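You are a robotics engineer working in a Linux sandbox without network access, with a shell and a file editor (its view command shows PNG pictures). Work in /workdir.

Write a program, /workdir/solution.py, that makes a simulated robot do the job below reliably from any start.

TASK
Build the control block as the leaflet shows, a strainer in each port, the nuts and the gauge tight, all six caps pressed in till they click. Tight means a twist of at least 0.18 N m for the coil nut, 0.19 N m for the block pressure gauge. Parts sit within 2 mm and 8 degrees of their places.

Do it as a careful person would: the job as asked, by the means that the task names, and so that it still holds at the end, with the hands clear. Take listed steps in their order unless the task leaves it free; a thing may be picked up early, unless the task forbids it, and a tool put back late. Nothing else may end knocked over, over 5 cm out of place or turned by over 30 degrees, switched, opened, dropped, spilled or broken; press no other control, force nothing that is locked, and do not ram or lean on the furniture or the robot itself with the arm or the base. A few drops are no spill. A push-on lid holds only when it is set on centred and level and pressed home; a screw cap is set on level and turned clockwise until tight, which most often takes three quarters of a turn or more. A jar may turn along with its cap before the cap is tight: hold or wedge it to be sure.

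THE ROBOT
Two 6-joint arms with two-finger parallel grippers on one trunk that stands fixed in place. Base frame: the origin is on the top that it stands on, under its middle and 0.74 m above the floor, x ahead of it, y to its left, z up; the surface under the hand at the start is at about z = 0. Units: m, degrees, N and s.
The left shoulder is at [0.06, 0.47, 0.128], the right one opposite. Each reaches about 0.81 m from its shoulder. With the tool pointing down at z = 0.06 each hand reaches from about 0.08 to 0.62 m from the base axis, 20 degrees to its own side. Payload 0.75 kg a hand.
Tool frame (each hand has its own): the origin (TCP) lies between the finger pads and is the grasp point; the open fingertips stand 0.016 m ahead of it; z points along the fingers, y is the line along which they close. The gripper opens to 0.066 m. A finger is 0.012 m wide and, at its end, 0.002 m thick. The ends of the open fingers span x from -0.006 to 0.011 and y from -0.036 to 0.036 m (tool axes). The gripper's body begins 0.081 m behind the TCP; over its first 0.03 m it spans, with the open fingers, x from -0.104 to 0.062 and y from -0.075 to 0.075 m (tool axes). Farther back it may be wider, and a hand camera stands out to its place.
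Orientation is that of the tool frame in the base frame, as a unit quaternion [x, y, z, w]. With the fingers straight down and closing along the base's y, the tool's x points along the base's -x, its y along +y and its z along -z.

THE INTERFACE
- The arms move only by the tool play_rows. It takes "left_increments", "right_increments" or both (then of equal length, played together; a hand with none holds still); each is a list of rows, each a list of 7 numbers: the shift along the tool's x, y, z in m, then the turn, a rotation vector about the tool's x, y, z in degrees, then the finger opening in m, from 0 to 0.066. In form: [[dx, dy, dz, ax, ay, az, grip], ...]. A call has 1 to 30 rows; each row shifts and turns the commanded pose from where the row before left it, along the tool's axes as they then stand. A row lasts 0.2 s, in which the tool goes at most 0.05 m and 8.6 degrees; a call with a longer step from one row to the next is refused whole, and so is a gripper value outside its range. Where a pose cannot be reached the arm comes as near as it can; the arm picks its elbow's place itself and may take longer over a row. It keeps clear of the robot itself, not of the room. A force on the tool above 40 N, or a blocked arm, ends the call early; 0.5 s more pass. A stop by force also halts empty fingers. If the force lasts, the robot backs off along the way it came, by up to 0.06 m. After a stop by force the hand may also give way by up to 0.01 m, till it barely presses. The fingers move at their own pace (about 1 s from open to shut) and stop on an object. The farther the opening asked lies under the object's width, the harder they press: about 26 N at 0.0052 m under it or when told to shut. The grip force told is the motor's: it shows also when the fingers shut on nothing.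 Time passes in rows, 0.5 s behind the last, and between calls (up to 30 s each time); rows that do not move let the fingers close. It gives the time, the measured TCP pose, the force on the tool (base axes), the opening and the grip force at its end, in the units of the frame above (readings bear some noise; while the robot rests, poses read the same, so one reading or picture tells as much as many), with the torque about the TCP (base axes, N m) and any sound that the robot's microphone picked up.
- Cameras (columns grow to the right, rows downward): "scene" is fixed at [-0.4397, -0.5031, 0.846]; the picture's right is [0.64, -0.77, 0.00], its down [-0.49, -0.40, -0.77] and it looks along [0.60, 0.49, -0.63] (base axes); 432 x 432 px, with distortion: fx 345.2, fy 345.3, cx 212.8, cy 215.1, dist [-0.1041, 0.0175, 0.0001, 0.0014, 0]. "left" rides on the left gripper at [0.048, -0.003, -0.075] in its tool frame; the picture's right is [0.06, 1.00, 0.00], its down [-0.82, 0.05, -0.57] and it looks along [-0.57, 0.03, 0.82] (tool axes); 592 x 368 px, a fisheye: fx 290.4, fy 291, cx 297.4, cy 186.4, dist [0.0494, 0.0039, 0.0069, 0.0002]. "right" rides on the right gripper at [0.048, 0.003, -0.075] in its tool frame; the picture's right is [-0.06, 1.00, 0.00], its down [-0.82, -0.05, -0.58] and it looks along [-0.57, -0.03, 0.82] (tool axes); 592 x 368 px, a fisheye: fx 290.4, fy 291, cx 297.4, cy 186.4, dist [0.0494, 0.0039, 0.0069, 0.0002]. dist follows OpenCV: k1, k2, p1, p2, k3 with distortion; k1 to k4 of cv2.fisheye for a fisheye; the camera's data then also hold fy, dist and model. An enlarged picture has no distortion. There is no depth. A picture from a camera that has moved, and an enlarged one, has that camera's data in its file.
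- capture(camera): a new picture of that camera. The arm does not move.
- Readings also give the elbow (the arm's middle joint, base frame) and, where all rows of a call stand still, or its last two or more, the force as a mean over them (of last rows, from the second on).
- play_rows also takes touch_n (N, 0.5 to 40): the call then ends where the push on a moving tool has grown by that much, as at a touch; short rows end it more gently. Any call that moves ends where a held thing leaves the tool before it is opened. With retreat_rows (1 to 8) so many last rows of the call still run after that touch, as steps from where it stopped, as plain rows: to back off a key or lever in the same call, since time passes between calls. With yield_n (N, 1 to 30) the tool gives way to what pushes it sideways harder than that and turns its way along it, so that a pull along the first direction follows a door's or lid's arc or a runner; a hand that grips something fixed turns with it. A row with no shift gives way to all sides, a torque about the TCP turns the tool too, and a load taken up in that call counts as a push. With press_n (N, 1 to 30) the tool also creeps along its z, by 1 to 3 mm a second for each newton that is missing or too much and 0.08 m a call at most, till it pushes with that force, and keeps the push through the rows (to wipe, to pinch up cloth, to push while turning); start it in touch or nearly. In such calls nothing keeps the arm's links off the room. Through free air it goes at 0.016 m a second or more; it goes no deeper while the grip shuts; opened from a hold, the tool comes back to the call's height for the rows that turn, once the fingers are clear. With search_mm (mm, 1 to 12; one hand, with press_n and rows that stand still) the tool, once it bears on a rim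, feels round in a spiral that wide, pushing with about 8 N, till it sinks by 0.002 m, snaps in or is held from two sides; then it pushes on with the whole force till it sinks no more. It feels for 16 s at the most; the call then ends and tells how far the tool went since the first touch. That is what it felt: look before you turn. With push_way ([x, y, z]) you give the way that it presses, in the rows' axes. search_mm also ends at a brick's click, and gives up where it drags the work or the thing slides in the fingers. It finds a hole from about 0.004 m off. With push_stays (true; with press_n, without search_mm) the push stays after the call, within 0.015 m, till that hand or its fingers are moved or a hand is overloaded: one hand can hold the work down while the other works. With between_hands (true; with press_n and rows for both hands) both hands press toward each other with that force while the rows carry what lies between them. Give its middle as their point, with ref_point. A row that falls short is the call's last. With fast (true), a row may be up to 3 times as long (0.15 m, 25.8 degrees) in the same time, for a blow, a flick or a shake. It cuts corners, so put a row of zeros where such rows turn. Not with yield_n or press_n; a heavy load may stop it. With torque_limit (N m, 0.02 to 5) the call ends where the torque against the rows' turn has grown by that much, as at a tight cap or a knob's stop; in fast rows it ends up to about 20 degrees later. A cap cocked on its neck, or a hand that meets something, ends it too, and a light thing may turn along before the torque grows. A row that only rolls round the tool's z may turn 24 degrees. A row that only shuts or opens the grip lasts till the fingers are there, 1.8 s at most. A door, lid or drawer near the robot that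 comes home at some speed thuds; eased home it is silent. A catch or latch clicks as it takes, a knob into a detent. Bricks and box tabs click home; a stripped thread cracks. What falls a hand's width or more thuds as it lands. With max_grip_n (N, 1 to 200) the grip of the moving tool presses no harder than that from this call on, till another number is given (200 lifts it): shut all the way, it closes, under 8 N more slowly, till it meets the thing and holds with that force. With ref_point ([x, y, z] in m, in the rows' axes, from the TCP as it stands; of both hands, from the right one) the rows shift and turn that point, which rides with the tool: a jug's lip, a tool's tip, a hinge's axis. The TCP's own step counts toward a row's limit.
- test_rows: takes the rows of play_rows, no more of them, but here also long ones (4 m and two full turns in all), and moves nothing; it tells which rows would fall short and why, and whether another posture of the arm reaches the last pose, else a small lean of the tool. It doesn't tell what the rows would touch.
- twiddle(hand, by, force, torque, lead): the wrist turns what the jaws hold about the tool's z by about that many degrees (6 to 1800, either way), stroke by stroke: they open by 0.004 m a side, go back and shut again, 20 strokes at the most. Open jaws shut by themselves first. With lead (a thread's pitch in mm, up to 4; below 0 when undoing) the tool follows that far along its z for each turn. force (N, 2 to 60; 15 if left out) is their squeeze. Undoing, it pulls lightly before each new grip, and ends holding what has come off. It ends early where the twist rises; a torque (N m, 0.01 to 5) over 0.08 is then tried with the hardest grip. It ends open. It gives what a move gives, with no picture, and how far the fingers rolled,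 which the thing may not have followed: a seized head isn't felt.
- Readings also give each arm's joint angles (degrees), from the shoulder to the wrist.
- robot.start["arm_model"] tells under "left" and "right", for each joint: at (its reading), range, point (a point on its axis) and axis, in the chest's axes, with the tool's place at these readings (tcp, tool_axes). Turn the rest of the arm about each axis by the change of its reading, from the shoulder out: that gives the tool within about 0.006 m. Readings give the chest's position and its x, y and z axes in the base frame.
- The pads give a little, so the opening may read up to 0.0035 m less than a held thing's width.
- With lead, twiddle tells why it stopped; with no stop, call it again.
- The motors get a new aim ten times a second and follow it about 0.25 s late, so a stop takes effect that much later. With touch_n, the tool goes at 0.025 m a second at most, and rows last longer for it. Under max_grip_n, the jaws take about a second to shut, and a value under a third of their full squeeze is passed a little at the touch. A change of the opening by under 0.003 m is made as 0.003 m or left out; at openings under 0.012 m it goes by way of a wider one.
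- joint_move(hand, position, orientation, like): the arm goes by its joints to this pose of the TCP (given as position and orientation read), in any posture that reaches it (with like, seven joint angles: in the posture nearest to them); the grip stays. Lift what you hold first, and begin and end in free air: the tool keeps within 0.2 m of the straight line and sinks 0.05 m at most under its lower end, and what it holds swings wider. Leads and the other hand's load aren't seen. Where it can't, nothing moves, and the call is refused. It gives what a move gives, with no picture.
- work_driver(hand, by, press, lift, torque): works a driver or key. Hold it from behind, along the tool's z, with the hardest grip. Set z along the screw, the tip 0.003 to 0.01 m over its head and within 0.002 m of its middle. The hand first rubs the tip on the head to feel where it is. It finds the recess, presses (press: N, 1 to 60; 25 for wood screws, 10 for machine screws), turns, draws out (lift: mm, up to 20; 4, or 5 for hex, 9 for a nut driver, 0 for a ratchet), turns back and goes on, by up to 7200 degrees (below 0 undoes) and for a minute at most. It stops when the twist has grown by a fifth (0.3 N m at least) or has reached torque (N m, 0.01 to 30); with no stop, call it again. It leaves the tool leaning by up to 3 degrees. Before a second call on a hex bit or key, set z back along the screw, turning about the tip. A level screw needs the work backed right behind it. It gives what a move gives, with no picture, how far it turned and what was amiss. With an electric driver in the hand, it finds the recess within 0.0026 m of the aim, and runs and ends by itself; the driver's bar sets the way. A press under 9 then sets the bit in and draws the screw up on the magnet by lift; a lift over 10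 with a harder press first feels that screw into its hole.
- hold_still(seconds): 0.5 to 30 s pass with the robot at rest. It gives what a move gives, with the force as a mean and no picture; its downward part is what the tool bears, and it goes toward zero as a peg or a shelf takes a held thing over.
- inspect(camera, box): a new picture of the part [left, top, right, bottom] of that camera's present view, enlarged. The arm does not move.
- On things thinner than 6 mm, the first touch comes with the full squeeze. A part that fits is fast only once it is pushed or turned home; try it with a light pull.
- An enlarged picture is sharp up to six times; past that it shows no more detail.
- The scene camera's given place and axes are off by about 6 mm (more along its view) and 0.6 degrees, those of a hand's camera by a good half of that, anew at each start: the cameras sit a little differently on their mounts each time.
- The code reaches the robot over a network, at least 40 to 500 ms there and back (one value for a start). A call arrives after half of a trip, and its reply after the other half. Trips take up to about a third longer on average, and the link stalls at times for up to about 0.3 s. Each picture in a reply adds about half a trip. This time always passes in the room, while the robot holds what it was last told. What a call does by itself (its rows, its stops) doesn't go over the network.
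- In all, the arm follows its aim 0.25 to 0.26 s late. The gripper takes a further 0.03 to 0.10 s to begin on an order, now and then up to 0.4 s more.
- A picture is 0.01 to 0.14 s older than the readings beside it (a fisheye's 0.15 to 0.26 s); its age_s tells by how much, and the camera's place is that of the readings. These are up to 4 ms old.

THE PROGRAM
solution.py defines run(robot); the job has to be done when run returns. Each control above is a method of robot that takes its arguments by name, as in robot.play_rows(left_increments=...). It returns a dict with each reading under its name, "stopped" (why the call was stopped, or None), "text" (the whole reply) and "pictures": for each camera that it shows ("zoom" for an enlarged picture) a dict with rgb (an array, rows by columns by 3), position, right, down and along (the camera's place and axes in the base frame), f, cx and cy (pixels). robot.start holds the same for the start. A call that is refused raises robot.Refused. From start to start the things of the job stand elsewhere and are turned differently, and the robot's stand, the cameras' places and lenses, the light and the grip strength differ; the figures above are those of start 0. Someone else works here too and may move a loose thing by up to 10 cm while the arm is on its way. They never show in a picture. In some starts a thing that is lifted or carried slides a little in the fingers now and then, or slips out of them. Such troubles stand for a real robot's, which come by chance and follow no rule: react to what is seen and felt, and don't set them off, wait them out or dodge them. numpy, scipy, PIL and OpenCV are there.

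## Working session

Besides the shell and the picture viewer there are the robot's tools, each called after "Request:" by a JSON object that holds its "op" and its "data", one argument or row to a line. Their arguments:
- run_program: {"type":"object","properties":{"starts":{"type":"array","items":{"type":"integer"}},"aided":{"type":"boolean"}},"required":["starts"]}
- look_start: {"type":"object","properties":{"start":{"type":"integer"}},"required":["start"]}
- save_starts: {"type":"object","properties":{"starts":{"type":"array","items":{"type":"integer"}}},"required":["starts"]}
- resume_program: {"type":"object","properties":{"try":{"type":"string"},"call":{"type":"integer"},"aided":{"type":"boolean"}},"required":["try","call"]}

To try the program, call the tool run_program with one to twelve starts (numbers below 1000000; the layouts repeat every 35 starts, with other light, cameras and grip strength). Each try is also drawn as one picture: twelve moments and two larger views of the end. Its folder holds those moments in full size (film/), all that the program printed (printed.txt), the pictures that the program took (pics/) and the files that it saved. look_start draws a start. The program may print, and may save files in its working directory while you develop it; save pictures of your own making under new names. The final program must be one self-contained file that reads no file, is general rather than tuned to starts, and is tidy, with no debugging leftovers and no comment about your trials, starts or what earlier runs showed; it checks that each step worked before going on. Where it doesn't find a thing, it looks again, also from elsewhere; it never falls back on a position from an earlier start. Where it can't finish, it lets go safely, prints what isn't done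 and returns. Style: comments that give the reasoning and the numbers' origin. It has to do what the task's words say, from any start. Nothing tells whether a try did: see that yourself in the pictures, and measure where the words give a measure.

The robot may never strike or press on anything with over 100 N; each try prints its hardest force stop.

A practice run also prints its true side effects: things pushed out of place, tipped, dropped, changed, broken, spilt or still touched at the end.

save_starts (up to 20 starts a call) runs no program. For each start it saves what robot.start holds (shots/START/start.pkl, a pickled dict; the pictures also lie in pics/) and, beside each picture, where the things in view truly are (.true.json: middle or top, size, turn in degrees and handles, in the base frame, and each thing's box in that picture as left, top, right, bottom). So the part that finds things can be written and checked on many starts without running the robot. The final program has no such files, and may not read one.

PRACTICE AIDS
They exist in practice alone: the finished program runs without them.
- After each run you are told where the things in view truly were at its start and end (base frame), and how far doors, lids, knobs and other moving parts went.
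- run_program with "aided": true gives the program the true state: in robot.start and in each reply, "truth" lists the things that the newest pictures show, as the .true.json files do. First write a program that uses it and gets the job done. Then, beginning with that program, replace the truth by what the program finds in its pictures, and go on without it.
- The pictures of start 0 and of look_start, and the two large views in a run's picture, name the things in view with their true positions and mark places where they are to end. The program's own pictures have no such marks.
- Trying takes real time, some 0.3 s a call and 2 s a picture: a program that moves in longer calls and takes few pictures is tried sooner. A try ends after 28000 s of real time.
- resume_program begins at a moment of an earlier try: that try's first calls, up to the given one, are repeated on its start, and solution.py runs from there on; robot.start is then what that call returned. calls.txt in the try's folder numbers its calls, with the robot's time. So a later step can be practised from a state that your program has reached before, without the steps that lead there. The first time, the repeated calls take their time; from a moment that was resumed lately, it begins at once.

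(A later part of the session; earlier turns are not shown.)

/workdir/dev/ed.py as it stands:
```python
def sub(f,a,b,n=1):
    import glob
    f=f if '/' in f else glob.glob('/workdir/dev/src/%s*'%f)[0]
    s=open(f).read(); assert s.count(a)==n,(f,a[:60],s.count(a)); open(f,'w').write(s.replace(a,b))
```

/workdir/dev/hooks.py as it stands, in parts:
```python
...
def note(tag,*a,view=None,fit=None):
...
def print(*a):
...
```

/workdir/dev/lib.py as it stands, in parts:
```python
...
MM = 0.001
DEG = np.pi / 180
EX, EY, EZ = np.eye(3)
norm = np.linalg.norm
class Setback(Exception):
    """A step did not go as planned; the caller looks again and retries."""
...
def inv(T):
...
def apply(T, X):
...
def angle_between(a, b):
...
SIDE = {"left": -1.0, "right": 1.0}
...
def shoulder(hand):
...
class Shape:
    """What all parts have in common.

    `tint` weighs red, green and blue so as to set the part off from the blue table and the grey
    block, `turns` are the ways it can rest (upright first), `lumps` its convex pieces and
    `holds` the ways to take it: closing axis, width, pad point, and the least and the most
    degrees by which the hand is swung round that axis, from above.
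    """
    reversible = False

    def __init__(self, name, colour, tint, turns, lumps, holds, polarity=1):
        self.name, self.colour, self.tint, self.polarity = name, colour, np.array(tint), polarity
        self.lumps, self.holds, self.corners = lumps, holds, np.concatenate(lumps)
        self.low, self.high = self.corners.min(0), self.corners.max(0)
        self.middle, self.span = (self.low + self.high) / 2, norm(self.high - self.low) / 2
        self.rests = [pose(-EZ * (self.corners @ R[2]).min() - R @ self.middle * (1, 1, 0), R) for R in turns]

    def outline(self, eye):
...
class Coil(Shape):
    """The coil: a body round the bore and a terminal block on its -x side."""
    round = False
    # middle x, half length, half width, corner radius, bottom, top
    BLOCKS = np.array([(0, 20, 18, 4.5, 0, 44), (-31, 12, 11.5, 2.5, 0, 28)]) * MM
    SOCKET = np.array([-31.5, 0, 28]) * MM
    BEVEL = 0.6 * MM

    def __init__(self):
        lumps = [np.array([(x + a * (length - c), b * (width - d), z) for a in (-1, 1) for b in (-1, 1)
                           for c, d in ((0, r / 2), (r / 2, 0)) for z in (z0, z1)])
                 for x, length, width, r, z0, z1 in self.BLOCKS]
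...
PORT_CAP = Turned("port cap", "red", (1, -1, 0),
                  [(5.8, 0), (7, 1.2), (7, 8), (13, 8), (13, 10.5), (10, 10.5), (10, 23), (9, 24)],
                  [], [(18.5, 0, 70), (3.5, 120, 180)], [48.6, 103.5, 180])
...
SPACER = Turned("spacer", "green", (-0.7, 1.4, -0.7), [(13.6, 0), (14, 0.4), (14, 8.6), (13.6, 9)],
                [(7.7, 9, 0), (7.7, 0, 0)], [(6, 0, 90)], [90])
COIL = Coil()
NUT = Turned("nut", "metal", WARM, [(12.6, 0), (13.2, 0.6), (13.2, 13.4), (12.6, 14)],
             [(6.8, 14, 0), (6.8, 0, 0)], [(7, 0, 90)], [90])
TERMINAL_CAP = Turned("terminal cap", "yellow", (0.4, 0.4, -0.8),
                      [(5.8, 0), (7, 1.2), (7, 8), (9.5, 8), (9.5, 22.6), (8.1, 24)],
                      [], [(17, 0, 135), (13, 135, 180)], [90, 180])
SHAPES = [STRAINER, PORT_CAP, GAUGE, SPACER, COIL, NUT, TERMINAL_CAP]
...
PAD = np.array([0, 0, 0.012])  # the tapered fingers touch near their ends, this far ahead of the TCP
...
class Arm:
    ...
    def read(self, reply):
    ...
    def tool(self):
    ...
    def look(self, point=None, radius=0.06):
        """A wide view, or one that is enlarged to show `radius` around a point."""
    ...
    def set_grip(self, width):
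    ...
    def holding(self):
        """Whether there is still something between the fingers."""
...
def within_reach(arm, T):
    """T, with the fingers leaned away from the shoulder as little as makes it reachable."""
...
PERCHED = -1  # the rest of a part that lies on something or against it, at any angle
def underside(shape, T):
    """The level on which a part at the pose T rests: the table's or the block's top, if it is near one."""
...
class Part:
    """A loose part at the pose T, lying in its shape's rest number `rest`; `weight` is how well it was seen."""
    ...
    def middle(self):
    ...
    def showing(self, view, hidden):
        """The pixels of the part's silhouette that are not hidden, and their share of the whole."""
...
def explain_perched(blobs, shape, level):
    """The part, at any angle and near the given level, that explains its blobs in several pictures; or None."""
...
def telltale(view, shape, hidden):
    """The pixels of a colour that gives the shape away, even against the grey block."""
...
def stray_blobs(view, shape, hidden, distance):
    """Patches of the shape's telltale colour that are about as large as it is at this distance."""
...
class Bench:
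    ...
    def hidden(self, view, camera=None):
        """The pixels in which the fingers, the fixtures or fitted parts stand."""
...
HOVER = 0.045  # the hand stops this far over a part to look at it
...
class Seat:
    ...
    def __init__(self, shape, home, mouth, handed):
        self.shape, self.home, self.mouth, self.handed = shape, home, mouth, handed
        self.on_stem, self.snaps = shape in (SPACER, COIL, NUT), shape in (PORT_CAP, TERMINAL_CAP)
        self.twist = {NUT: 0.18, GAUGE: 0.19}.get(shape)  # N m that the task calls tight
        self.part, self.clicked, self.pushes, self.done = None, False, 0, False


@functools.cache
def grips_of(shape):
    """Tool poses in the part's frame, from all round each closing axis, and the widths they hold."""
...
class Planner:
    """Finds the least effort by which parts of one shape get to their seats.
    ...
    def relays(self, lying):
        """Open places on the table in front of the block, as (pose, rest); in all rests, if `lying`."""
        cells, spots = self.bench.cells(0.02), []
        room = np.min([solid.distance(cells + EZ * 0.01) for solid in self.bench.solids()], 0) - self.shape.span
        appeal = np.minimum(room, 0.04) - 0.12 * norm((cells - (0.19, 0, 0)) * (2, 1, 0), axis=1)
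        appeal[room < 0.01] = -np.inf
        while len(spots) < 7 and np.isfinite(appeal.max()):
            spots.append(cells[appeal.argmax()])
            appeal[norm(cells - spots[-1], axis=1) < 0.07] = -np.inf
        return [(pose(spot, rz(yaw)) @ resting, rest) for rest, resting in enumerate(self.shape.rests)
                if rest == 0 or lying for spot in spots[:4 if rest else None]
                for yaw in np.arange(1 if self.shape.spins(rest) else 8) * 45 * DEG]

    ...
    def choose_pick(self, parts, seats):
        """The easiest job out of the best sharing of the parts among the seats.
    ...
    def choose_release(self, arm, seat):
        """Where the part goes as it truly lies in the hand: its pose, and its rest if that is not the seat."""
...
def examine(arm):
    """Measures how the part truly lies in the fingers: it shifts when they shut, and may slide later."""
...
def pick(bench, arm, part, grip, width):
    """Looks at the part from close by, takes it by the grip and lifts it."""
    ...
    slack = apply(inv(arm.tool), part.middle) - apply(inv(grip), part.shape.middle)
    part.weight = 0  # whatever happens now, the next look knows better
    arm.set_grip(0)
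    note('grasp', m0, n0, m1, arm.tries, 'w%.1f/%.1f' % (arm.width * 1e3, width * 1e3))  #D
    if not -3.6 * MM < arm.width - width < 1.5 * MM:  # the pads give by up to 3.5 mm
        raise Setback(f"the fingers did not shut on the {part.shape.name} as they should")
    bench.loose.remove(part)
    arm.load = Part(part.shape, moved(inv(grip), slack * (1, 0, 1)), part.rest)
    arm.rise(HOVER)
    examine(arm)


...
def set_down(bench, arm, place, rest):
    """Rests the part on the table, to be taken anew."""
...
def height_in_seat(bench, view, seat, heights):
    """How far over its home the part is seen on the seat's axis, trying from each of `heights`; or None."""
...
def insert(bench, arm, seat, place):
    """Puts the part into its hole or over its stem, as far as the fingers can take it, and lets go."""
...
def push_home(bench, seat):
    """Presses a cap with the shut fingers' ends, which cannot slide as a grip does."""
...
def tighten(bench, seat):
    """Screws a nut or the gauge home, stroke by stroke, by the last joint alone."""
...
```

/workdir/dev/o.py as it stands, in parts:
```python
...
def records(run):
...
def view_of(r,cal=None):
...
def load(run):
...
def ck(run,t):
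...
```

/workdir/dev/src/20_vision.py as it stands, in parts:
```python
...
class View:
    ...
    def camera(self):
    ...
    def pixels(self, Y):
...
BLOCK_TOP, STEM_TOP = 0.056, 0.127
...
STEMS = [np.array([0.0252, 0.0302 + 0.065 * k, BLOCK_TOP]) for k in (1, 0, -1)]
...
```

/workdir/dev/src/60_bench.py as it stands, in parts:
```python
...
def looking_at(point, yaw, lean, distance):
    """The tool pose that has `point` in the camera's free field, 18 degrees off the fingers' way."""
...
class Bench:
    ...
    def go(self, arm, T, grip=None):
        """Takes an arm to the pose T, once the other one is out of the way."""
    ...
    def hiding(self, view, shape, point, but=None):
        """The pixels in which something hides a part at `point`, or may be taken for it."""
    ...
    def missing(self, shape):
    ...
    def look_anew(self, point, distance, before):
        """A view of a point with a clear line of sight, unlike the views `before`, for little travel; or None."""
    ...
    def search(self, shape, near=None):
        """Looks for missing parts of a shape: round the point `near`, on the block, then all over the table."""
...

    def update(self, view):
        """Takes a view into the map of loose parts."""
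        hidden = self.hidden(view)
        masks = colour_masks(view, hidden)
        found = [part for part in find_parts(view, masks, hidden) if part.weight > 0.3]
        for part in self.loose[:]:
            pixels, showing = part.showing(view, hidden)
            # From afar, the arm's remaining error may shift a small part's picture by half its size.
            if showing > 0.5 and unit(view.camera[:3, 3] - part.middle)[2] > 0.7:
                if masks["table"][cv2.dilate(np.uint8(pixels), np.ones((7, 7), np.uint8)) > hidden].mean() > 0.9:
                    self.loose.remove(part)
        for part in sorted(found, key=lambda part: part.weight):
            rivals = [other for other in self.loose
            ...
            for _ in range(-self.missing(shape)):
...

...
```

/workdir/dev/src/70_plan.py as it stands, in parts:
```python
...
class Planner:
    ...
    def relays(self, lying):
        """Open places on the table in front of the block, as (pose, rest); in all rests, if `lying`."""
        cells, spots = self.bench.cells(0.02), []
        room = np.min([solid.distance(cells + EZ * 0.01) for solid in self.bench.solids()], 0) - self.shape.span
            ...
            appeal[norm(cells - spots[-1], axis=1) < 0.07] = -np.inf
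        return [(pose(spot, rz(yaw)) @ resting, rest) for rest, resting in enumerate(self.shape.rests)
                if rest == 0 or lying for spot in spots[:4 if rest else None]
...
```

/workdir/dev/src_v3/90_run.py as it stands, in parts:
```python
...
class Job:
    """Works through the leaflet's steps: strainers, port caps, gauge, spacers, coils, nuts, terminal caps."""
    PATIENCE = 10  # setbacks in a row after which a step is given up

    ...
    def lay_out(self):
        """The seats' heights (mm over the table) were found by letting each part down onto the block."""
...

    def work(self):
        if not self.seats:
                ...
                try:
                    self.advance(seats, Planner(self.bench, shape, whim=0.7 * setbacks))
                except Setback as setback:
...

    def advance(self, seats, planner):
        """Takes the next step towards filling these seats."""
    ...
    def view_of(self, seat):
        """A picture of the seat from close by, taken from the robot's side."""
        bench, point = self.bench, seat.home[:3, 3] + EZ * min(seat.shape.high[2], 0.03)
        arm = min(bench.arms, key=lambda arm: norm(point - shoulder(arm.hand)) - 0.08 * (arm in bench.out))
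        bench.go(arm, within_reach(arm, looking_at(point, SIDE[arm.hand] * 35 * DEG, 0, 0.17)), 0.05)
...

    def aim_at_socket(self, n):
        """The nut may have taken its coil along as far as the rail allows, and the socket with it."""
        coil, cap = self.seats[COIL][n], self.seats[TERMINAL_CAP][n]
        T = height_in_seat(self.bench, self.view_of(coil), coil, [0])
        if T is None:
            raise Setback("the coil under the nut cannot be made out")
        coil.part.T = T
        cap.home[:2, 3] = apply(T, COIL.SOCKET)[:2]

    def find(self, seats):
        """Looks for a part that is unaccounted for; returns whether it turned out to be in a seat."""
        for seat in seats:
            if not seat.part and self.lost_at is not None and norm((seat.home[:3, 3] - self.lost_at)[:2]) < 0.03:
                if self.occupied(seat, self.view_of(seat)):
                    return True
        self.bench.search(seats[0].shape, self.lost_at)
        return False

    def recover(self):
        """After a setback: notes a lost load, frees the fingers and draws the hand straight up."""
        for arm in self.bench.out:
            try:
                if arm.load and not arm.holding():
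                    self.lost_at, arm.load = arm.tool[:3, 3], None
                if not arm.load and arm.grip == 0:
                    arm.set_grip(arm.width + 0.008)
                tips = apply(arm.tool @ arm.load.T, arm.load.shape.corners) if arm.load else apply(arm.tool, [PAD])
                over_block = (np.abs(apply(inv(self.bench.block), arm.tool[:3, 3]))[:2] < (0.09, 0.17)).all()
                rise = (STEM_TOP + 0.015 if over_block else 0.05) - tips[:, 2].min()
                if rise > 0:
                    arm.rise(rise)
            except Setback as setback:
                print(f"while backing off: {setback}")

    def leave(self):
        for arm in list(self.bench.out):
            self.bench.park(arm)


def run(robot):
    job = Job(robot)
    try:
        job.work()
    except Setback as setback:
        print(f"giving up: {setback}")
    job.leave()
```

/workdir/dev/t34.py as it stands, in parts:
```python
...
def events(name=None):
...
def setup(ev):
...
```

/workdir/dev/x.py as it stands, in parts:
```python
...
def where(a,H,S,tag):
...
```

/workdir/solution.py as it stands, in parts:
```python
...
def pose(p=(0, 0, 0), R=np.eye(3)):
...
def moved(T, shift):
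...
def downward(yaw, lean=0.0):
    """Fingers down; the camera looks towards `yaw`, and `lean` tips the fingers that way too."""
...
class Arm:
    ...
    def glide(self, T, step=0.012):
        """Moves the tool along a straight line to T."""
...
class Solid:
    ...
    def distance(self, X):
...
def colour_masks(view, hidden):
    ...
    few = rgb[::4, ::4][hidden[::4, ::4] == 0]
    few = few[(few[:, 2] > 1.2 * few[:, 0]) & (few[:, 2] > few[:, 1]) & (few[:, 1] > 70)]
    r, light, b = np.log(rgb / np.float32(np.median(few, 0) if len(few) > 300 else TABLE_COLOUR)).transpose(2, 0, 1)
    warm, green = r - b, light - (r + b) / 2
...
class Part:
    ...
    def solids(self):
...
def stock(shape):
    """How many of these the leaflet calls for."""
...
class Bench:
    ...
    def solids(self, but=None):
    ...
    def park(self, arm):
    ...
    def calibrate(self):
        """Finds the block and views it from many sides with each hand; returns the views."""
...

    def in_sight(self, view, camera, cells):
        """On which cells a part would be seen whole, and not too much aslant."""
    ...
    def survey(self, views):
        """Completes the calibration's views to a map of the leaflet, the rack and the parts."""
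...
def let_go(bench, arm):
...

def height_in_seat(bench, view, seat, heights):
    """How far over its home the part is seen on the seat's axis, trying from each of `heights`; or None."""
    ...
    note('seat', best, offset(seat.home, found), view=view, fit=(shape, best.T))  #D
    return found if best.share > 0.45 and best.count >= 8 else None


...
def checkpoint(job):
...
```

View /workdir/tmp/a.png

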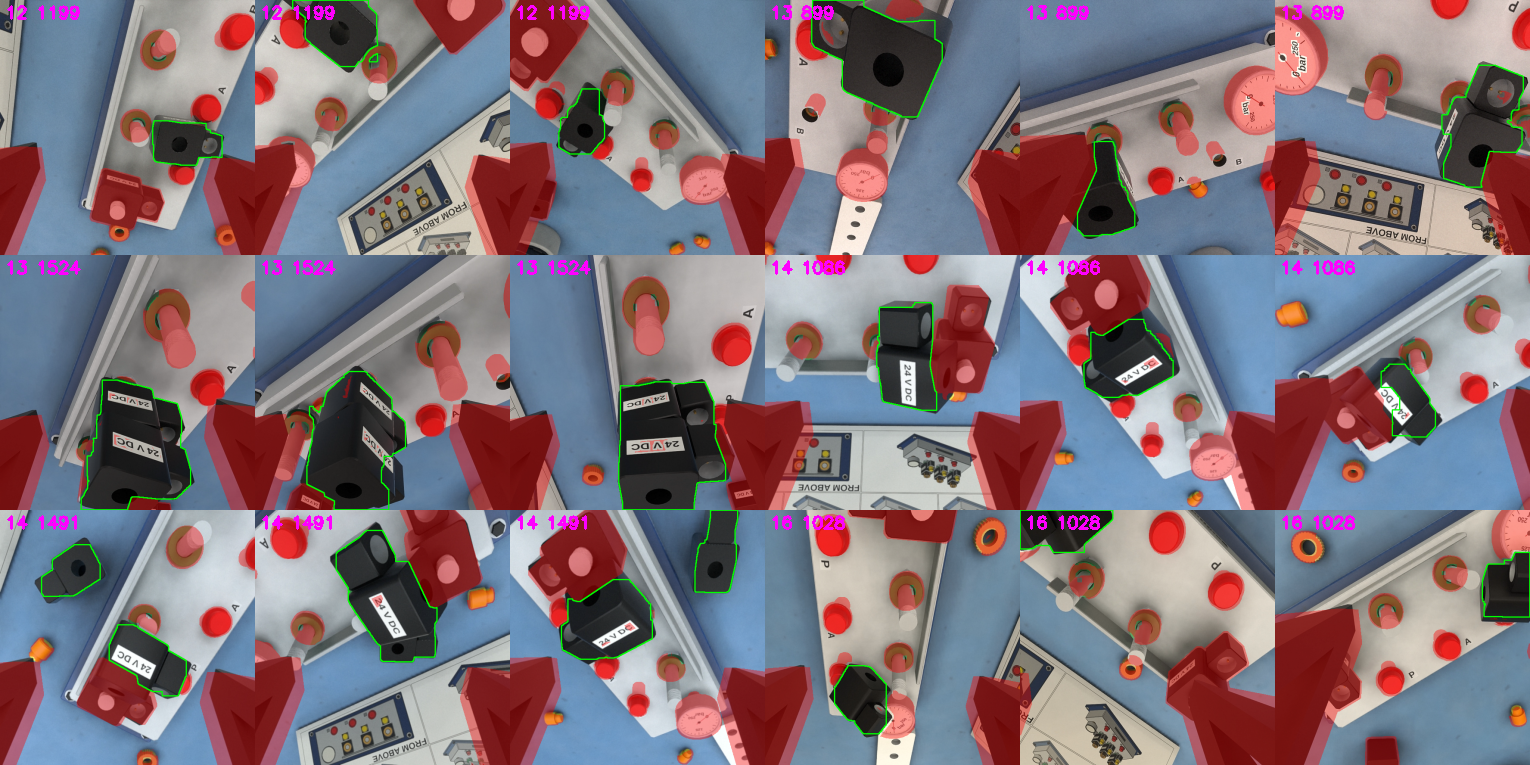

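```bash
cd /workdir; cat > /tmp/e.py <<'E'
import sys; sys.path.insert(0,'dev')
from ed import sub
sub('25','''    reversible = False
''','''    reversible, wobbly = False, None  # whether both ends are alike; a rest in which it is not to be set down
''')
sub('25','''    round = False
''','''    round, wobbly = False, 2  # on the terminal's end
''')
sub('70','if rest == 0 or lying for spot','if rest == 0 or lying and rest != self.shape.wobbly for spot')
sub('70','''        self.part, self.clicked, self.pushes, self.done = None, False, 0, False
''','''        self.part, self.clicked, self.pushes, self.done = None, False, 0, False

    def at_home(self):
        return self.part is not None and (self.part.T - self.home)[2, 3] < 2 * MM
''')
sub('80','''    arm.rise(HOVER)
    examine(arm)
''','''    on_stem = norm(apply(bench.block, STEMS) - part.middle * (1, 1, 0) - EZ * BLOCK_TOP, axis=1).min() < 0.025
    arm.rise(max(HOVER, on_stem * (STEM_TOP + 0.012 - underside(part.shape, part.T))))
    examine(arm)
''')
s=open('dev/src/90_run.py').read()
a=s.index('    def advance('); b=s.index('    def aim_at_socket')
s=s[:a]+'''    def advance(self, seats, setbacks):
        """Takes the next step towards filling these seats."""
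        bench, shape = self.bench, seats[0].shape
        for seat in seats:
            if seat.part and not seat.done:
                return self.finish(seat)
        planner = Planner(bench, shape, whim=0.7 * setbacks)
        arm = next((arm for arm in bench.arms if arm.load), None)
        if arm is None:
            parts = [part for part in bench.loose if part.shape is shape]
            # A lost part may be in the way of the others; one that was never seen may be behind them.
            if bench.missing(shape) > 0 and not (parts and setbacks > 3):
                return self.find(seats)
            parts = [part for part in parts if part.rest == PERCHED] or parts
            choice = planner.choose_pick(parts, [seat for seat in seats if not seat.part])
            if choice is None:
                bench.reconsider(parts[0])
                raise Setback("no grip gets one to its place")
            self.seat, arm, part, grip, width = choice
            self.lost_at = part.middle
            note('\\nPICK', shape.name, seats.index(self.seat), arm.hand, part.middle[:3], 'rest%d lean%.0f w%.0f e%.0f' % (part.rest, angle_between((part.T @ grip)[:3, 2], -EZ) / DEG, width * 1e3, planner.least))  #D
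            pick(bench, arm, part, grip, width)
        place, rest = planner.choose_release(arm, self.seat)
        note('\\nTO', 'seat' if rest is None else 'rest%d' % rest, place[:2, 3], 'lean%.0f' % (angle_between((place @ inv(arm.load.T))[:3, 2], -EZ) / DEG))  #D
        self.lost_at = place[:3, 3]
        if rest is not None:
            set_down(bench, arm, place, rest)
        elif not self.occupied(self.seat, insert(bench, arm, self.seat, place)):
            raise Setback("it is not seen in its place")

    def views_of(self, seat):
        """Yields close pictures of the seat, the first from the robot's side."""
        bench, point, views = self.bench, seat.home[:3, 3] + EZ * min(seat.shape.high[2], 0.03), 0
        arm = min(bench.arms, key=lambda arm: norm(point - shoulder(arm.hand)) - 0.08 * (arm in bench.out))
        for yaw in (35, 80, -10, 125):
            try:
                bench.go(arm, within_reach(arm, looking_at(point, SIDE[arm.hand] * yaw * DEG, 0, 0.17)), 0.05)
            except Setback:
                continue
            yield arm.look(point, seat.shape.span + 0.02)

    def occupied(self, seat, view):
        """Whether the picture shows a part in the seat; the map follows what it shows."""
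        T = height_in_seat(self.bench, view, seat, sorted({0, seat.handed, min(seat.mouth, seat.handed + 5 * MM)}))
        if seat.part:
            self.bench.fitted.remove(seat.part)
        seat.part = None if T is None else Part(seat.shape, T, PERCHED)
        if seat.part:
            self.bench.fitted.append(seat.part)
        return T is not None

    def finish(self, seat):
        """Tightens or presses what needs it, and counts the seat as done if the part is seen at home."""
        note('\\nFINISH', seat.shape.name)  #D
        self.lost_at = seat.home[:3, 3]
        if seat.twist:
            tighten(self.bench, seat)
        elif seat.snaps and not seat.clicked:
            push_home(self.bench, seat)
        elif seat.at_home():
            seat.done = True
            return
        if not any(self.occupied(seat, view) and seat.at_home() for view in self.views_of(seat)):
            if seat.part and seat.shape in (SPACER, COIL):  # it has jammed on the stem and must come off again
                self.bench.fitted.remove(seat.part)
                self.bench.loose.append(seat.part)
                seat.part = None
            raise Setback("it is not seen at home")
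        if seat.snaps and not seat.clicked:
            if seat.pushes < 3:
                raise Setback("no click was heard")
            print(f"{seat.shape.name}: no click was heard, but it sits at home and gives no further")
        if seat.shape is NUT:
            self.aim_at_socket(self.seats[NUT].index(seat))
        seat.done = True

'''+s[b:]
a=s.index('    def aim_at_socket'); b=s.index('    def leave')
s=s[:a]+'''    def aim_at_socket(self, n):
        """The nut may have taken its coil along as far as the rail allows, and the socket with it."""
        coil, cap = self.seats[COIL][n], self.seats[TERMINAL_CAP][n]
        for view in self.views_of(coil):
            T = height_in_seat(self.bench, view, coil, [0])
            if T is not None:
                coil.part.T, cap.home[:2, 3] = T, apply(T, COIL.SOCKET)[:2]
                return
        raise Setback("the coil under the nut cannot be made out")

    def find(self, seats):
        """Looks for a part that is unaccounted for; it may have fallen into a seat."""
        for seat in seats:
            if not seat.part and self.lost_at is not None and norm((seat.home[:3, 3] - self.lost_at)[:2]) < 0.08:
                if any(self.occupied(seat, view) for view in itertools.islice(self.views_of(seat), 2)):
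                    return
        self.bench.search(seats[0].shape, self.lost_at)
        if self.bench.missing(seats[0].shape) > 0:
            raise Setback("one is nowhere to be seen")

    def recover(self):
        """After a setback: notes a lost load, frees the fingers and draws the hand straight up."""
        for arm in self.bench.out:
            try:
                if arm.load and not arm.holding():
                    self.lost_at, arm.load = arm.tool[:3, 3], None
                if not arm.load and arm.grip == 0:
                    arm.set_grip(arm.width + 0.008)
                tips = apply(arm.tool @ arm.load.T, arm.load.shape.corners) if arm.load else apply(arm.tool, [PAD])
                over_block = (np.abs(apply(inv(self.bench.block), arm.tool[:3, 3]))[:2] < (0.09, 0.17)).all()
                rise = (STEM_TOP + 0.015 if over_block else 0.05) - tips[:, 2].min()
                if rise > 0:
                    arm.rise(rise)
            except Setback as setback:
                print(f"while backing off: {setback}")

'''+s[b:]
open('dev/src/90_run.py','w').write(s)
sub('90','self.advance(seats, Planner(self.bench, shape, whim=0.7 * setbacks))','self.advance(seats, setbacks)')
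sub('90',", min(seat.shape.high[2], 0.03), 0\n" if False else "EZ * min(seat.shape.high[2], 0.03), 0\n","EZ * min(seat.shape.high[2], 0.03)\n")
sub('90',"bench, point, views = self.bench,","bench, point = self.bench,")
sub('60','''    def update(self''','''    def reconsider(self, part):
        """Forgets a part and what lies next to it, and looks there anew."""
        view = self.look_anew(part.middle, 0.22, [])
        for other in self.loose:
            other.weight *= norm(other.middle - part.middle) > 0.06
        self.loose.remove(part)
        if view:
            self.update(view)

    def update(self''')
E
python3 /tmp/e.py; grep -n "update(self" dev/src/60_bench.py; cd dev; python3 build.py; cat > t35.py <<'E'
from t34 import *
from multiprocessing import Pool
def one(ev):
    b,shape,point,V,tr=setup(ev)
    if tr is None or norm(np.array(tr['centre'])-point)>.09: return None
    c=np.array(tr['centre']); blobs=[]
    for v in V:
        v.hidden=b.hiding(v,shape,c); seen=apply(inv(v.camera),c)
        off={bl:norm(bl.centre-v.pixels(seen))*seen[2]/v.f for bl in stray_blobs(v,shape,v.hidden,seen[2])}
        blobs+=sorted((bl for bl in off if off[bl]<shape.span+.005),key=off.get)[:1]
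    p=len(blobs)>1 and explain_perched(blobs,shape,c[2])
    return '%s %4d %-12s n%d truth %s tilt %3d '%(ev[0][9:],ev[4],shape.name,len(blobs),np.round(c*1e3),tr['tilt'])+('w%.2f err %s tilt %.0f'%(p.weight,np.round((p.middle-c)*1e3,1),angle_between(p.T[:3,2],EZ)/DEG) if p else 'none')
if __name__=='__main__':
    lib.note=lambda *a,**k:None
    print('\n'.join(r for r in Pool(2).map(one,events(),chunksize=6) if r))
E
time OMP_NUM_THREADS=1 python3 t35.py
```

```text
281:    def update(self, view):multiprocessing.pool.RemoteTraceback: 
"""
Traceback (most recent call last):
  File "/workdir/dev/t35.py", line 4, in one
    b,shape,point,V,tr=setup(ev)
                       ~~~~~^^^^
  File "/workdir/dev/t34.py", line 19, in setup
    tr=[t for v in V for t in v.rec['truth'] or [] if t['name']==TN[name]]
                                                                 ~~^^^^^^
KeyError: 'gauge'
"""

The above exception was the direct cause of the following exception:

Traceback (most recent call last):
  File "/workdir/dev/t35.py", line 15, in <module>
    print('\n'.join(r for r in Pool(2).map(one,events(),chunksize=6) if r))
                               ~~~~~~~~~~~^^^^^^^^^^^^^^^^^^^^^^^^^^
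KeyError: 'gauge'

real	2m22.340s
user	4m35.593s
sys	0m0.786s
```

```bash
cd /workdir/dev; sed -i "s/TN\[name\]/TN.get(name)/" t34.py; sed -i "s/one,events(),/one,[e for e in events() if e[2] in ('coil','spacer','terminal cap','port cap') or e[4]%3==0],/" t35.py; time OMP_NUM_THREADS=1 python3 t35.py > ../tmp/t35.txt; grep -c . ../tmp/t35.txt; cut -c1-110 ../tmp/t35.txt | head -60
```

```text
41
3 2218 coil         n3 truth [498.  90.  18.] tilt  90 w0.73 err [-7.2  3.3  1.4] tilt 94
3 3430 terminal cap n3 truth [306. 108.  69.] tilt   0 w0.89 err [-6.9  3.  -0.3] tilt 0
3 3499 terminal cap n3 truth [303. 112.  69.] tilt   0 w0.89 err [-7.3  3.4 -0.3] tilt 0
3 3545 terminal cap n3 truth [312.  80.  69.] tilt 180 w0.74 err [-8.2  4.2 -0. ] tilt 178
8  788 spacer       n3 truth [334.  89.  71.] tilt  90 w0.79 err [ 7.  -2.7 -0.3] tilt 90
8  823 spacer       n0 truth [345. 115.  70.] tilt   0 none
8  863 spacer       n0 truth [345. 115.  70.] tilt   0 none
8 1082 spacer       n3 truth [322.  23.  62.] tilt   0 w0.90 err [ 5.7 -2.9 -0.5] tilt 1
10  764 spacer       n3 truth [310.  36.  63.] tilt 174 w0.87 err [ 6.3  0.8 -0.2] tilt 7
11 3801 terminal cap n3 truth [279.  97.  67.] tilt  90 w0.90 err [-1.1 -3.1 -0.7] tilt 90
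11 3901 terminal cap n3 truth [304. 177.  69.] tilt   0 w0.90 err [ 0.2 -3.  -0.3] tilt 0
12  959 spacer       n3 truth [318.  94.  62.] tilt   0 w0.72 err [ 1.2  1.3 -0.2] tilt 3
12 1069 spacer       n3 truth [346.  98. 127.] tilt  30 w0.89 err [ 0.2  0.  -0.8] tilt 29
12 1199 coil         n4 truth [296.  99.  79.] tilt   0 w0.77 err [1.5 1.3 0.5] tilt 2
12 1239 coil         n3 truth [296.  99.  79.] tilt   0 w0.79 err [ 1.2  0.6 -0.2] tilt 0
12 1294 coil         n3 truth [328.  74.  75.] tilt  90 w0.68 err [1.2 0.8 0.2] tilt 90
12 1480 coil         n3 truth [328.  74.  75.] tilt  90 w0.69 err [ 1.   0.8 -0.2] tilt 90
12 1522 coil         n3 truth [328.  74.  75.] tilt  90 w0.67 err [1.3 1.  0.3] tilt 90
13  899 coil         n4 truth [280.  49. 140.] tilt  13 w0.70 err [-4.9  1.  -1.1] tilt 14
13  917 coil         n3 truth [280.  49. 140.] tilt  13 w0.77 err [-4.8 -0.  -0.6] tilt 12
13  962 coil         n4 truth [280.  49. 140.] tilt  13 w0.54 err [-3.7 -4.4 -3. ] tilt 18
13  985 coil         n3 truth [284.  48. 102.] tilt   2 w0.72 err [-4.5  0.1  0.1] tilt 2
13 1015 coil         n4 truth [284.  48. 102.] tilt   2 w0.70 err [-4.5 -0.9  0.4] tilt 2
13 1046 coil         n4 truth [284.  48. 102.] tilt   2 w0.75 err [-4.7  0.3 -0.1] tilt 2
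13 1080 coil         n3 truth [284.  48. 102.] tilt   2 w0.75 err [-4.6  0.2 -0.2] tilt 1
13 1107 coil         n3 truth [284.  48. 102.] tilt   2 w0.72 err [-4.6  0.   0.4] tilt 2
13 1468 coil         n3 truth [284.  48. 102.] tilt   2 none
13 1524 coil         n4 truth [284.  48. 102.] tilt   2 none
14 1086 coil         n3 truth [332.  80. 128.] tilt  61 w0.64 err [ 5.2  3.  -1.5] tilt 61
14 1108 coil         n3 truth [332.  80. 128.] tilt  61 w0.75 err [ 5.7  2.9 -0.7] tilt 61
14 1166 coil         n3 truth [332.  80. 128.] tilt  61 w0.60 err [ 5.8  3.1 -0.6] tilt 61
14 1442 coil         n3 truth [333.  80. 129.] tilt  60 w0.48 err [ 6.3  3.4 -2.1] tilt 126
14 1491 coil         n4 truth [333.  80. 129.] tilt  60 w0.63 err [ 4.3  3.3 -1.1] tilt 62
14 2447 terminal cap n3 truth [308.  -4.  69.] tilt   0 w0.88 err [ 6.6  2.7 -0.3] tilt 0
14 2532 terminal cap n3 truth [302. -22.  69.] tilt   0 w0.81 err [ 5.3  4.6 -0.3] tilt 0
14 2612 terminal cap n3 truth [305. -22.  69.] tilt   0 w0.80 err [ 5.3  3.8 -0.3] tilt 0
14 2686 terminal cap n3 truth [305. -22.  69.] tilt   0 w0.87 err [ 6.6  1.2 -0.3] tilt 0
15 4477 spacer       n3 truth [325. 131.  62.] tilt   0 w0.75 err [ 1.5 -4.5 -0.5] tilt 1
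16  797 spacer       n4 truth [317.  -9.  71.] tilt  90 w0.75 err [-0.8  3.8 -0.3] tilt 90
16 1028 coil         n0 truth [334.  65.  96.] tilt   0 none
16 1098 coil         n3 truth [ 314. -102.   96.] tilt 101 w0.72 err [ 1.3  4.  -1.7] tilt 101
real	2m20.719s
user	4m26.361s
sys	0m0.805s
```

```bash
cd /workdir/dev; cat > t36.py <<'E'
from o import *
from multiprocessing import Pool
import re
G={}
def note(tag,best,off,view=None,fit=None): G['r']=best,off
lib.note=note
def one(s):
    run=f'023_start{s}'; out=[]
    for i,r in enumerate(records(run)):
        if r['by'] not in('view_of','insert') : continue
        job=ck(run,r['time']+2.5); v=view_of(r); b=job.bench
        cur=[sh for sh,S in job.seats.items() if not all(x.done for x in S)][:2]
        for sh in cur:
            if sh is not cur[0] and sh in (COIL,NUT,TERMINAL_CAP,PORT_CAP) and not any(x.part for x in job.seats[cur[0]]): continue
            for n,seat in enumerate(job.seats[sh]):
                Y=apply(inv(v.camera),seat.home[:3,3]+EZ*sh.high[2]); uv=v.pixels(Y)
                if Y[2]<.05 or Y[2]>.22 or uv.min()<40 or uv.max()>552: continue
                T=height_in_seat(b,v,seat,sorted({0,seat.handed,min(seat.mouth,seat.handed+5*MM)})); best,off=G['r']
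                p=Part(sh,v.camera@best.T); px,_=p.showing(v,v.hidden); col=telltale(v,sh,v.hidden)[px].mean() if px.any() else 0
                out.append((s,i,sh.name,seat.part is not None,best.count,best.share,col))
    return out
if __name__=='__main__':
    R=sum(Pool(2).map(one,[0,1,3,4,5,6,7]),[]); pickle.dump(R,open('../tmp/t36.pkl','wb'))
    for sh in SHAPES:
        for full in (True,False):
            X=np.array([r[4:] for r in R if r[2]==sh.name and r[3]==full and r[4]>=8])
            if len(X): print('%-13s %5s n%3d share'%(sh.name,full,len(X)),np.percentile(X[:,1],[0,10,50,90,100]),'colour',np.percentile(X[:,2],[0,10,50,90,100]))
E
time OMP_NUM_THREADS=1 python3 t36.py
```

```text
strainer       True n 14 share [0.53 0.62 0.69 0.76 0.94] colour [0.2  0.21 0.23 0.24 0.37]
port cap       True n 14 share [0.58 0.64 0.82 0.86 0.89] colour [0.99 0.99 0.99 1.   1.  ]
port cap      False n  3 share [0.08 0.09 0.11 0.12 0.13] colour [0. 0. 0. 0. 0.]
gauge          True n  7 share [0.8  0.82 0.92 0.94 0.94] colour [0.98 0.98 0.99 0.99 0.99]
spacer         True n 14 share [0.74 0.79 0.83 0.86 0.89] colour [0.54 0.57 0.61 0.64 0.64]
spacer        False n  2 share [0.14 0.14 0.14 0.14 0.15] colour [0. 0. 0. 0. 0.]
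coil           True n 16 share [0.63 0.64 0.7  0.79 0.85] colour [0.62 0.65 0.78 0.83 0.83]
coil          False n 19 share [0.05 0.06 0.16 0.23 0.41] colour [0.   0.   0.   0.05 0.08]
nut            True n 49 share [0.58 0.64 0.72 0.89 0.91] colour [0.03 0.82 0.83 0.93 0.97]
nut           False n 23 share [0.06 0.12 0.15 0.2  0.28] colour [0. 0. 0. 0. 0.]
terminal cap   True n 20 share [0.85 0.89 0.93 0.96 0.98] colour [0.92 0.95 0.97 1.   1.  ]
terminal cap  False n 54 share [0.1  0.11 0.13 0.17 0.2 ] colour [0.   0.   0.   0.   0.01]
real	0m10.085s
user	0m16.006s
sys	0m1.063s
```

```bash
cd /workdir/dev; python3 - <<'E'
import pickle
R=pickle.load(open('../tmp/t36.pkl','rb')); print([(r[0],r[1],round(r[6],2)) for r in R if r[2]=='nut' and r[3] and r[6]<.7])
E
python3 t30.py $(python3 -c "
import pickle
R=pickle.load(open('../tmp/t36.pkl','rb')); print(' '.join('023_start%d:%d'%r[:2] for r in [r for r in R if r[2]=='nut' and r[3] and r[6]<.7][:4]))")
```

```text
[(0, 108, np.float64(0.03)), (7, 107, 0)]
```

View /workdir/tmp/a.png

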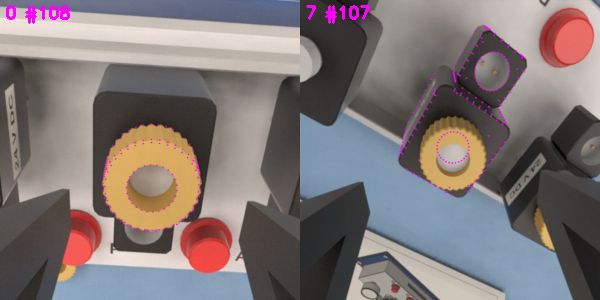

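```bash
cd /workdir/dev; python3 - <<'E'
from o import *
for run in ('023_start0','023_start3','023_start6'):
  R=records(run); out=[]
  for i,r in enumerate(R):
    v=view_of(r); rgb=v.rgb.astype(np.float32)+8; few=rgb[::4,::4][v.hidden[::4,::4]==0]; few=few[(few[:,2]>1.2*few[:,0])&(few[:,2]>few[:,1])&(few[:,1]>70)]
    m=np.median(few,0) if len(few)>300 else np.zeros(3)+1
    out.append((i,r['hand']=='left',len(few),np.log(m[0]/m[2]),np.log(m[1]/np.sqrt(m[0]*m[2])),m[1]))
  X=np.array(out)
  for h in (0,1):
    Y=X[(X[:,1]==h)&(X[:,2]>300)]; print(run,h,len(Y),'warm',np.percentile(Y[:,3],[0,5,50,95,100]),'green',np.percentile(Y[:,4],[0,5,50,95,100]),'g',np.percentile(Y[:,5],[0,5,50,95,100]),'few',((X[:,1]==h)&(X[:,2]<=300)).sum())
  if run[-1]=='0': print(X[108]); v=view_of(R[108]); c=v.rgb[330:345,210:225].reshape(-1,3).mean(0)+8; print(c)
E
```

```text
023_start0 0 60 warm [-0.37 -0.34 -0.32 -0.3  -0.24] green [-0.04 -0.    0.    0.01  0.02] g [106.   137.85 174.5  196.25 205.  ] few 2
023_start0 1 92 warm [-0.36 -0.35 -0.32 -0.29 -0.27] green [-0.11 -0.02  0.    0.01  0.02] g [ 89.   109.53 158.   181.45 207.  ] few 0
[ 108.      1.   2420.     -0.31   -0.11  106.5 ]
[218.33 164.67  86.  ]
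023_start3 0 61 warm [-0.43 -0.42 -0.39 -0.37 -0.32] green [-0.06  0.02  0.03  0.04  0.04] g [ 76. 125. 155. 167. 170.] few 1
023_start3 1 106 warm [-0.54 -0.53 -0.51 -0.47 -0.42] green [-0.06 -0.01  0.03  0.04  0.04] g [ 76.   119.75 152.   169.5  173.  ] few 0
023_start6 0 54 warm [-0.49 -0.48 -0.46 -0.42 -0.37] green [-0.05 -0.01  0.01  0.02  0.02] g [ 91.   104.65 140.5  154.   162.  ] few 0
023_start6 1 92 warm [-0.53 -0.52 -0.5  -0.47 -0.44] green [-0.07  0.    0.02  0.03  0.03] g [ 79.    98.85 127.   144.   151.  ] few 1
```

```bash
cd /workdir; cat > /tmp/e.py <<'E'
import sys; sys.path.insert(0,'dev')
from ed import sub
sub('50','''    few = few[(few[:, 2] > 1.2 * few[:, 0]) & (few[:, 2] > few[:, 1]) & (few[:, 1] > 70)]
''','''    r, g, b = few.T
    few = few[(b > 1.2 * r) & (b > g) & (g > 70) & (g * g > 0.87 * r * b)]  # not the block's violet-blue plate
''')
sub('80','''    return found if best.share > 0.45 and best.count >= 8 else None
''','''    # Filled seats give a share over 0.5 and a fifth or more of the part's colour; empty ones up to 0.4 and a twelfth.
    coloured = telltale(view, shape, view.hidden)[Part(shape, found).showing(view, view.hidden)[0]]
    return found if best.share > 0.45 and best.count >= 8 and coloured.sum() > 0.1 * coloured.size else None
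''')
E
python3 /tmp/e.py; cd dev; python3 build.py; OMP_NUM_THREADS=1 python3 t36.py | grep "True"; cd ..; python3 dev/build.py d; python3 dev/lint.py solution.py; sed -n '/^    def confirm/,$p' dev/src/60_bench.py | head -8
```

```text
strainer       True n 14 share [0.53 0.62 0.69 0.76 0.94] colour [0.2  0.21 0.23 0.24 0.37]
port cap       True n 14 share [0.58 0.64 0.82 0.86 0.89] colour [0.99 0.99 0.99 1.   1.  ]
gauge          True n  7 share [0.8  0.82 0.92 0.94 0.94] colour [0.98 0.98 0.99 0.99 0.99]
spacer         True n 14 share [0.74 0.79 0.83 0.86 0.89] colour [0.54 0.56 0.61 0.64 0.64]
coil           True n 16 share [0.63 0.64 0.7  0.79 0.85] colour [0.62 0.66 0.78 0.83 0.84]
nut            True n 49 share [0.58 0.64 0.72 0.89 0.91] colour [0.81 0.82 0.83 0.93 0.97]
terminal cap   True n 20 share [0.85 0.89 0.93 0.96 0.98] colour [0.92 0.95 0.97 1.   1.  ]
    def confirm(self, view, planned):
        """The part that a close view shows where `planned` was expected, measured finely."""
        planned.weight, shape = 0, planned.shape
        if planned.rest != PERCHED:
            self.update(view)
        for part in self.loose:
            if part.shape is shape and part.rest == planned.rest and norm(part.middle - planned.middle) < 0.015:
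                if shape.reversible and planned.T[:3, 2] @ part.T[:3, 2] < 0:
```

```bash
cd /workdir; cat > /tmp/e.py <<'E'
import sys; sys.path.insert(0,'dev')
from ed import sub
s=open('dev/src/70_plan.py').read()
a=s.index('        cells, spots = self.bench.cells'); b=s.index('        return [(pose(spot')
s=s[:a]+'        spots = self.bench.open_spots(self.shape, (0.19, 0, 0))\n'+s[b:]
open('dev/src/70_plan.py','w').write(s)
sub('60','''    def in_sight(self''','''    def open_spots(self, shape, near):
        """Up to seven places on the table, 7 cm apart, with room for a part; those near `near` come first."""
        cells, spots = self.cells(0.02), []
        room = np.min([solid.distance(cells + EZ * 0.01) for solid in self.solids()], 0) - shape.span
        appeal = np.minimum(room, 0.04) - 0.12 * norm((cells - near) * (2, 1, 0), axis=1)
        appeal[room < 0.01] = -np.inf
        while len(spots) < 7 and np.isfinite(appeal.max()):
            spots.append(cells[appeal.argmax()])
            appeal[norm(cells - spots[-1], axis=1) < 0.07] = -np.inf
        return spots

    def in_sight(self''')
sub('80','''def height_in_seat(''','''def put_aside(bench, arm):
    """Lays the part on open table however it sits in the fingers, for when nothing else will do; returns where."""
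    spot = bench.open_spots(arm.load.shape, (0.2, -0.2 * SIDE[arm.hand], 0))[0]
    tool = pose(spot, downward(0))
    low = min(apply(tool @ arm.load.T, arm.load.shape.corners)[:, 2].min(), -0.016)
    bench.go(arm, moved(tool, EZ * (HOVER - low)))
    arm.glide(moved(tool, EZ * (3 * MM - low)))
    let_go(bench, arm)
    arm.rise(HOVER)
    return spot


def height_in_seat(''')
s=open('dev/src/90_run.py').read()
a=s.index('    def work('); b=s.index('        for seat in seats:\n            if seat.part and not seat.done')
s=s[:a]+'''    def undone(self):
        return [seat for seats in self.seats.values() for seat in seats if not seat.done]

    def work(self):
        setbacks = 0
        while not self.seats or self.undone():
            left = len(self.undone())
            checkpoint(self)  #D
            try:
                if self.seats:
                    self.advance(self.seats[self.undone()[0].shape], setbacks)
                else:
                    self.bench.survey(self.bench.calibrate())
                    self.lay_out()
            except Exception as setback:  # whatever it was, backing off and looking again is the remedy
                print(f"{self.undone()[0].shape.name if left else 'survey'}: {setback}")
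                isinstance(setback, Setback) or note('CRASH', traceback.format_exc())  #D
                setbacks += 1
                self.recover()
                if setbacks > self.PATIENCE:
                    return
            if len(self.undone()) != left:
                setbacks = 0

    def advance(self, seats, setbacks):
        """Takes the next step towards filling these seats."""
        bench, shape = self.bench, seats[0].shape
'''+s[b:]
a=s.index('    def leave(')
s=s[:a]+'''    def leave(self):
        """Lays down what is still held, takes the hands away and tells what is not done."""
        for arm in self.bench.arms:
            for _ in range(3):
                try:
                    if arm.load:
                        put_aside(self.bench, arm)
                    if arm in self.bench.out:
                        self.bench.park(arm)
                except Setback as setback:
                    print(f"while leaving: {setback}")
                    self.recover()
        for shape in SHAPES:
            count = sum(not seat.done for seat in self.seats[shape]) if self.seats else stock(shape)
            if count:
                print(f"not done: {count} of {stock(shape)} {shape.name}(s)")


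def run(robot):
    job = Job(robot)
    job.work()
    job.leave()
'''
open('dev/src/90_run.py','w').write(s)
sub('90','''        if arm is None:
            parts =''','''        if arm and setbacks % 4 == 3:  # it will not go as it is held
            self.lost_at = put_aside(bench, arm)
            return
        if arm is None:
            parts =''')
sub('90','PATIENCE = 10 ','PATIENCE = 14 ')
E
python3 /tmp/e.py; sed -n '/^    def advance/,/^    def views_of/p' dev/src/90_run.py | head -24;  python3 dev/build.py d; python3 dev/lint.py solution.py
```

```text
    def advance(self, seats, setbacks):
        """Takes the next step towards filling these seats."""
        bench, shape = self.bench, seats[0].shape
        for seat in seats:
            if seat.part and not seat.done:
                return self.finish(seat)
        planner = Planner(bench, shape, whim=0.7 * setbacks)
        arm = next((arm for arm in bench.arms if arm.load), None)
        if arm and setbacks % 4 == 3:  # it will not go as it is held
            self.lost_at = put_aside(bench, arm)
            return
        if arm is None:
            parts = [part for part in bench.loose if part.shape is shape]
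            # A lost part may be in the way of the others; one that was never seen may be behind them.
            if bench.missing(shape) > 0 and not (parts and setbacks > 3):
                return self.find(seats)
            parts = [part for part in parts if part.rest == PERCHED] or parts
            choice = planner.choose_pick(parts, [seat for seat in seats if not seat.part])
            if choice is None:
                bench.reconsider(parts[0])
                raise Setback("no grip gets one to its place")
            self.seat, arm, part, grip, width = choice
            self.lost_at = part.middle
            note('\nPICK', shape.name, seats.index(self.seat), arm.hand, part.middle[:3], 'rest%d lean%.0f w%.0f e%.0f' % (part.rest, angle_between((part.T @ grip)[:3, 2], -EZ) / DEG, width * 1e3, planner.least))  #D
```

```bash
cd /workdir; cat > /tmp/e.py <<'E'
import sys; sys.path.insert(0,'dev')
from ed import sub
sub('90','''        setbacks = 0
        while not self.seats or self.undone():
            left = len(self.undone())
''','''        steps = setbacks = 0
        while (not self.seats or self.undone()) and setbacks <= self.PATIENCE and steps <= 3 * self.PATIENCE:
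            left, steps = len(self.undone()), steps + 1
''')
sub('90','''                if setbacks > self.PATIENCE:
                    return
            if len(self.undone()) != left:
                setbacks = 0
''','''            if len(self.undone()) != left:
                steps = setbacks = 0
''')
E
python3 /tmp/e.py; python3 dev/build.py d; python3 dev/lint.py solution.py
```

```text
(no output)
```

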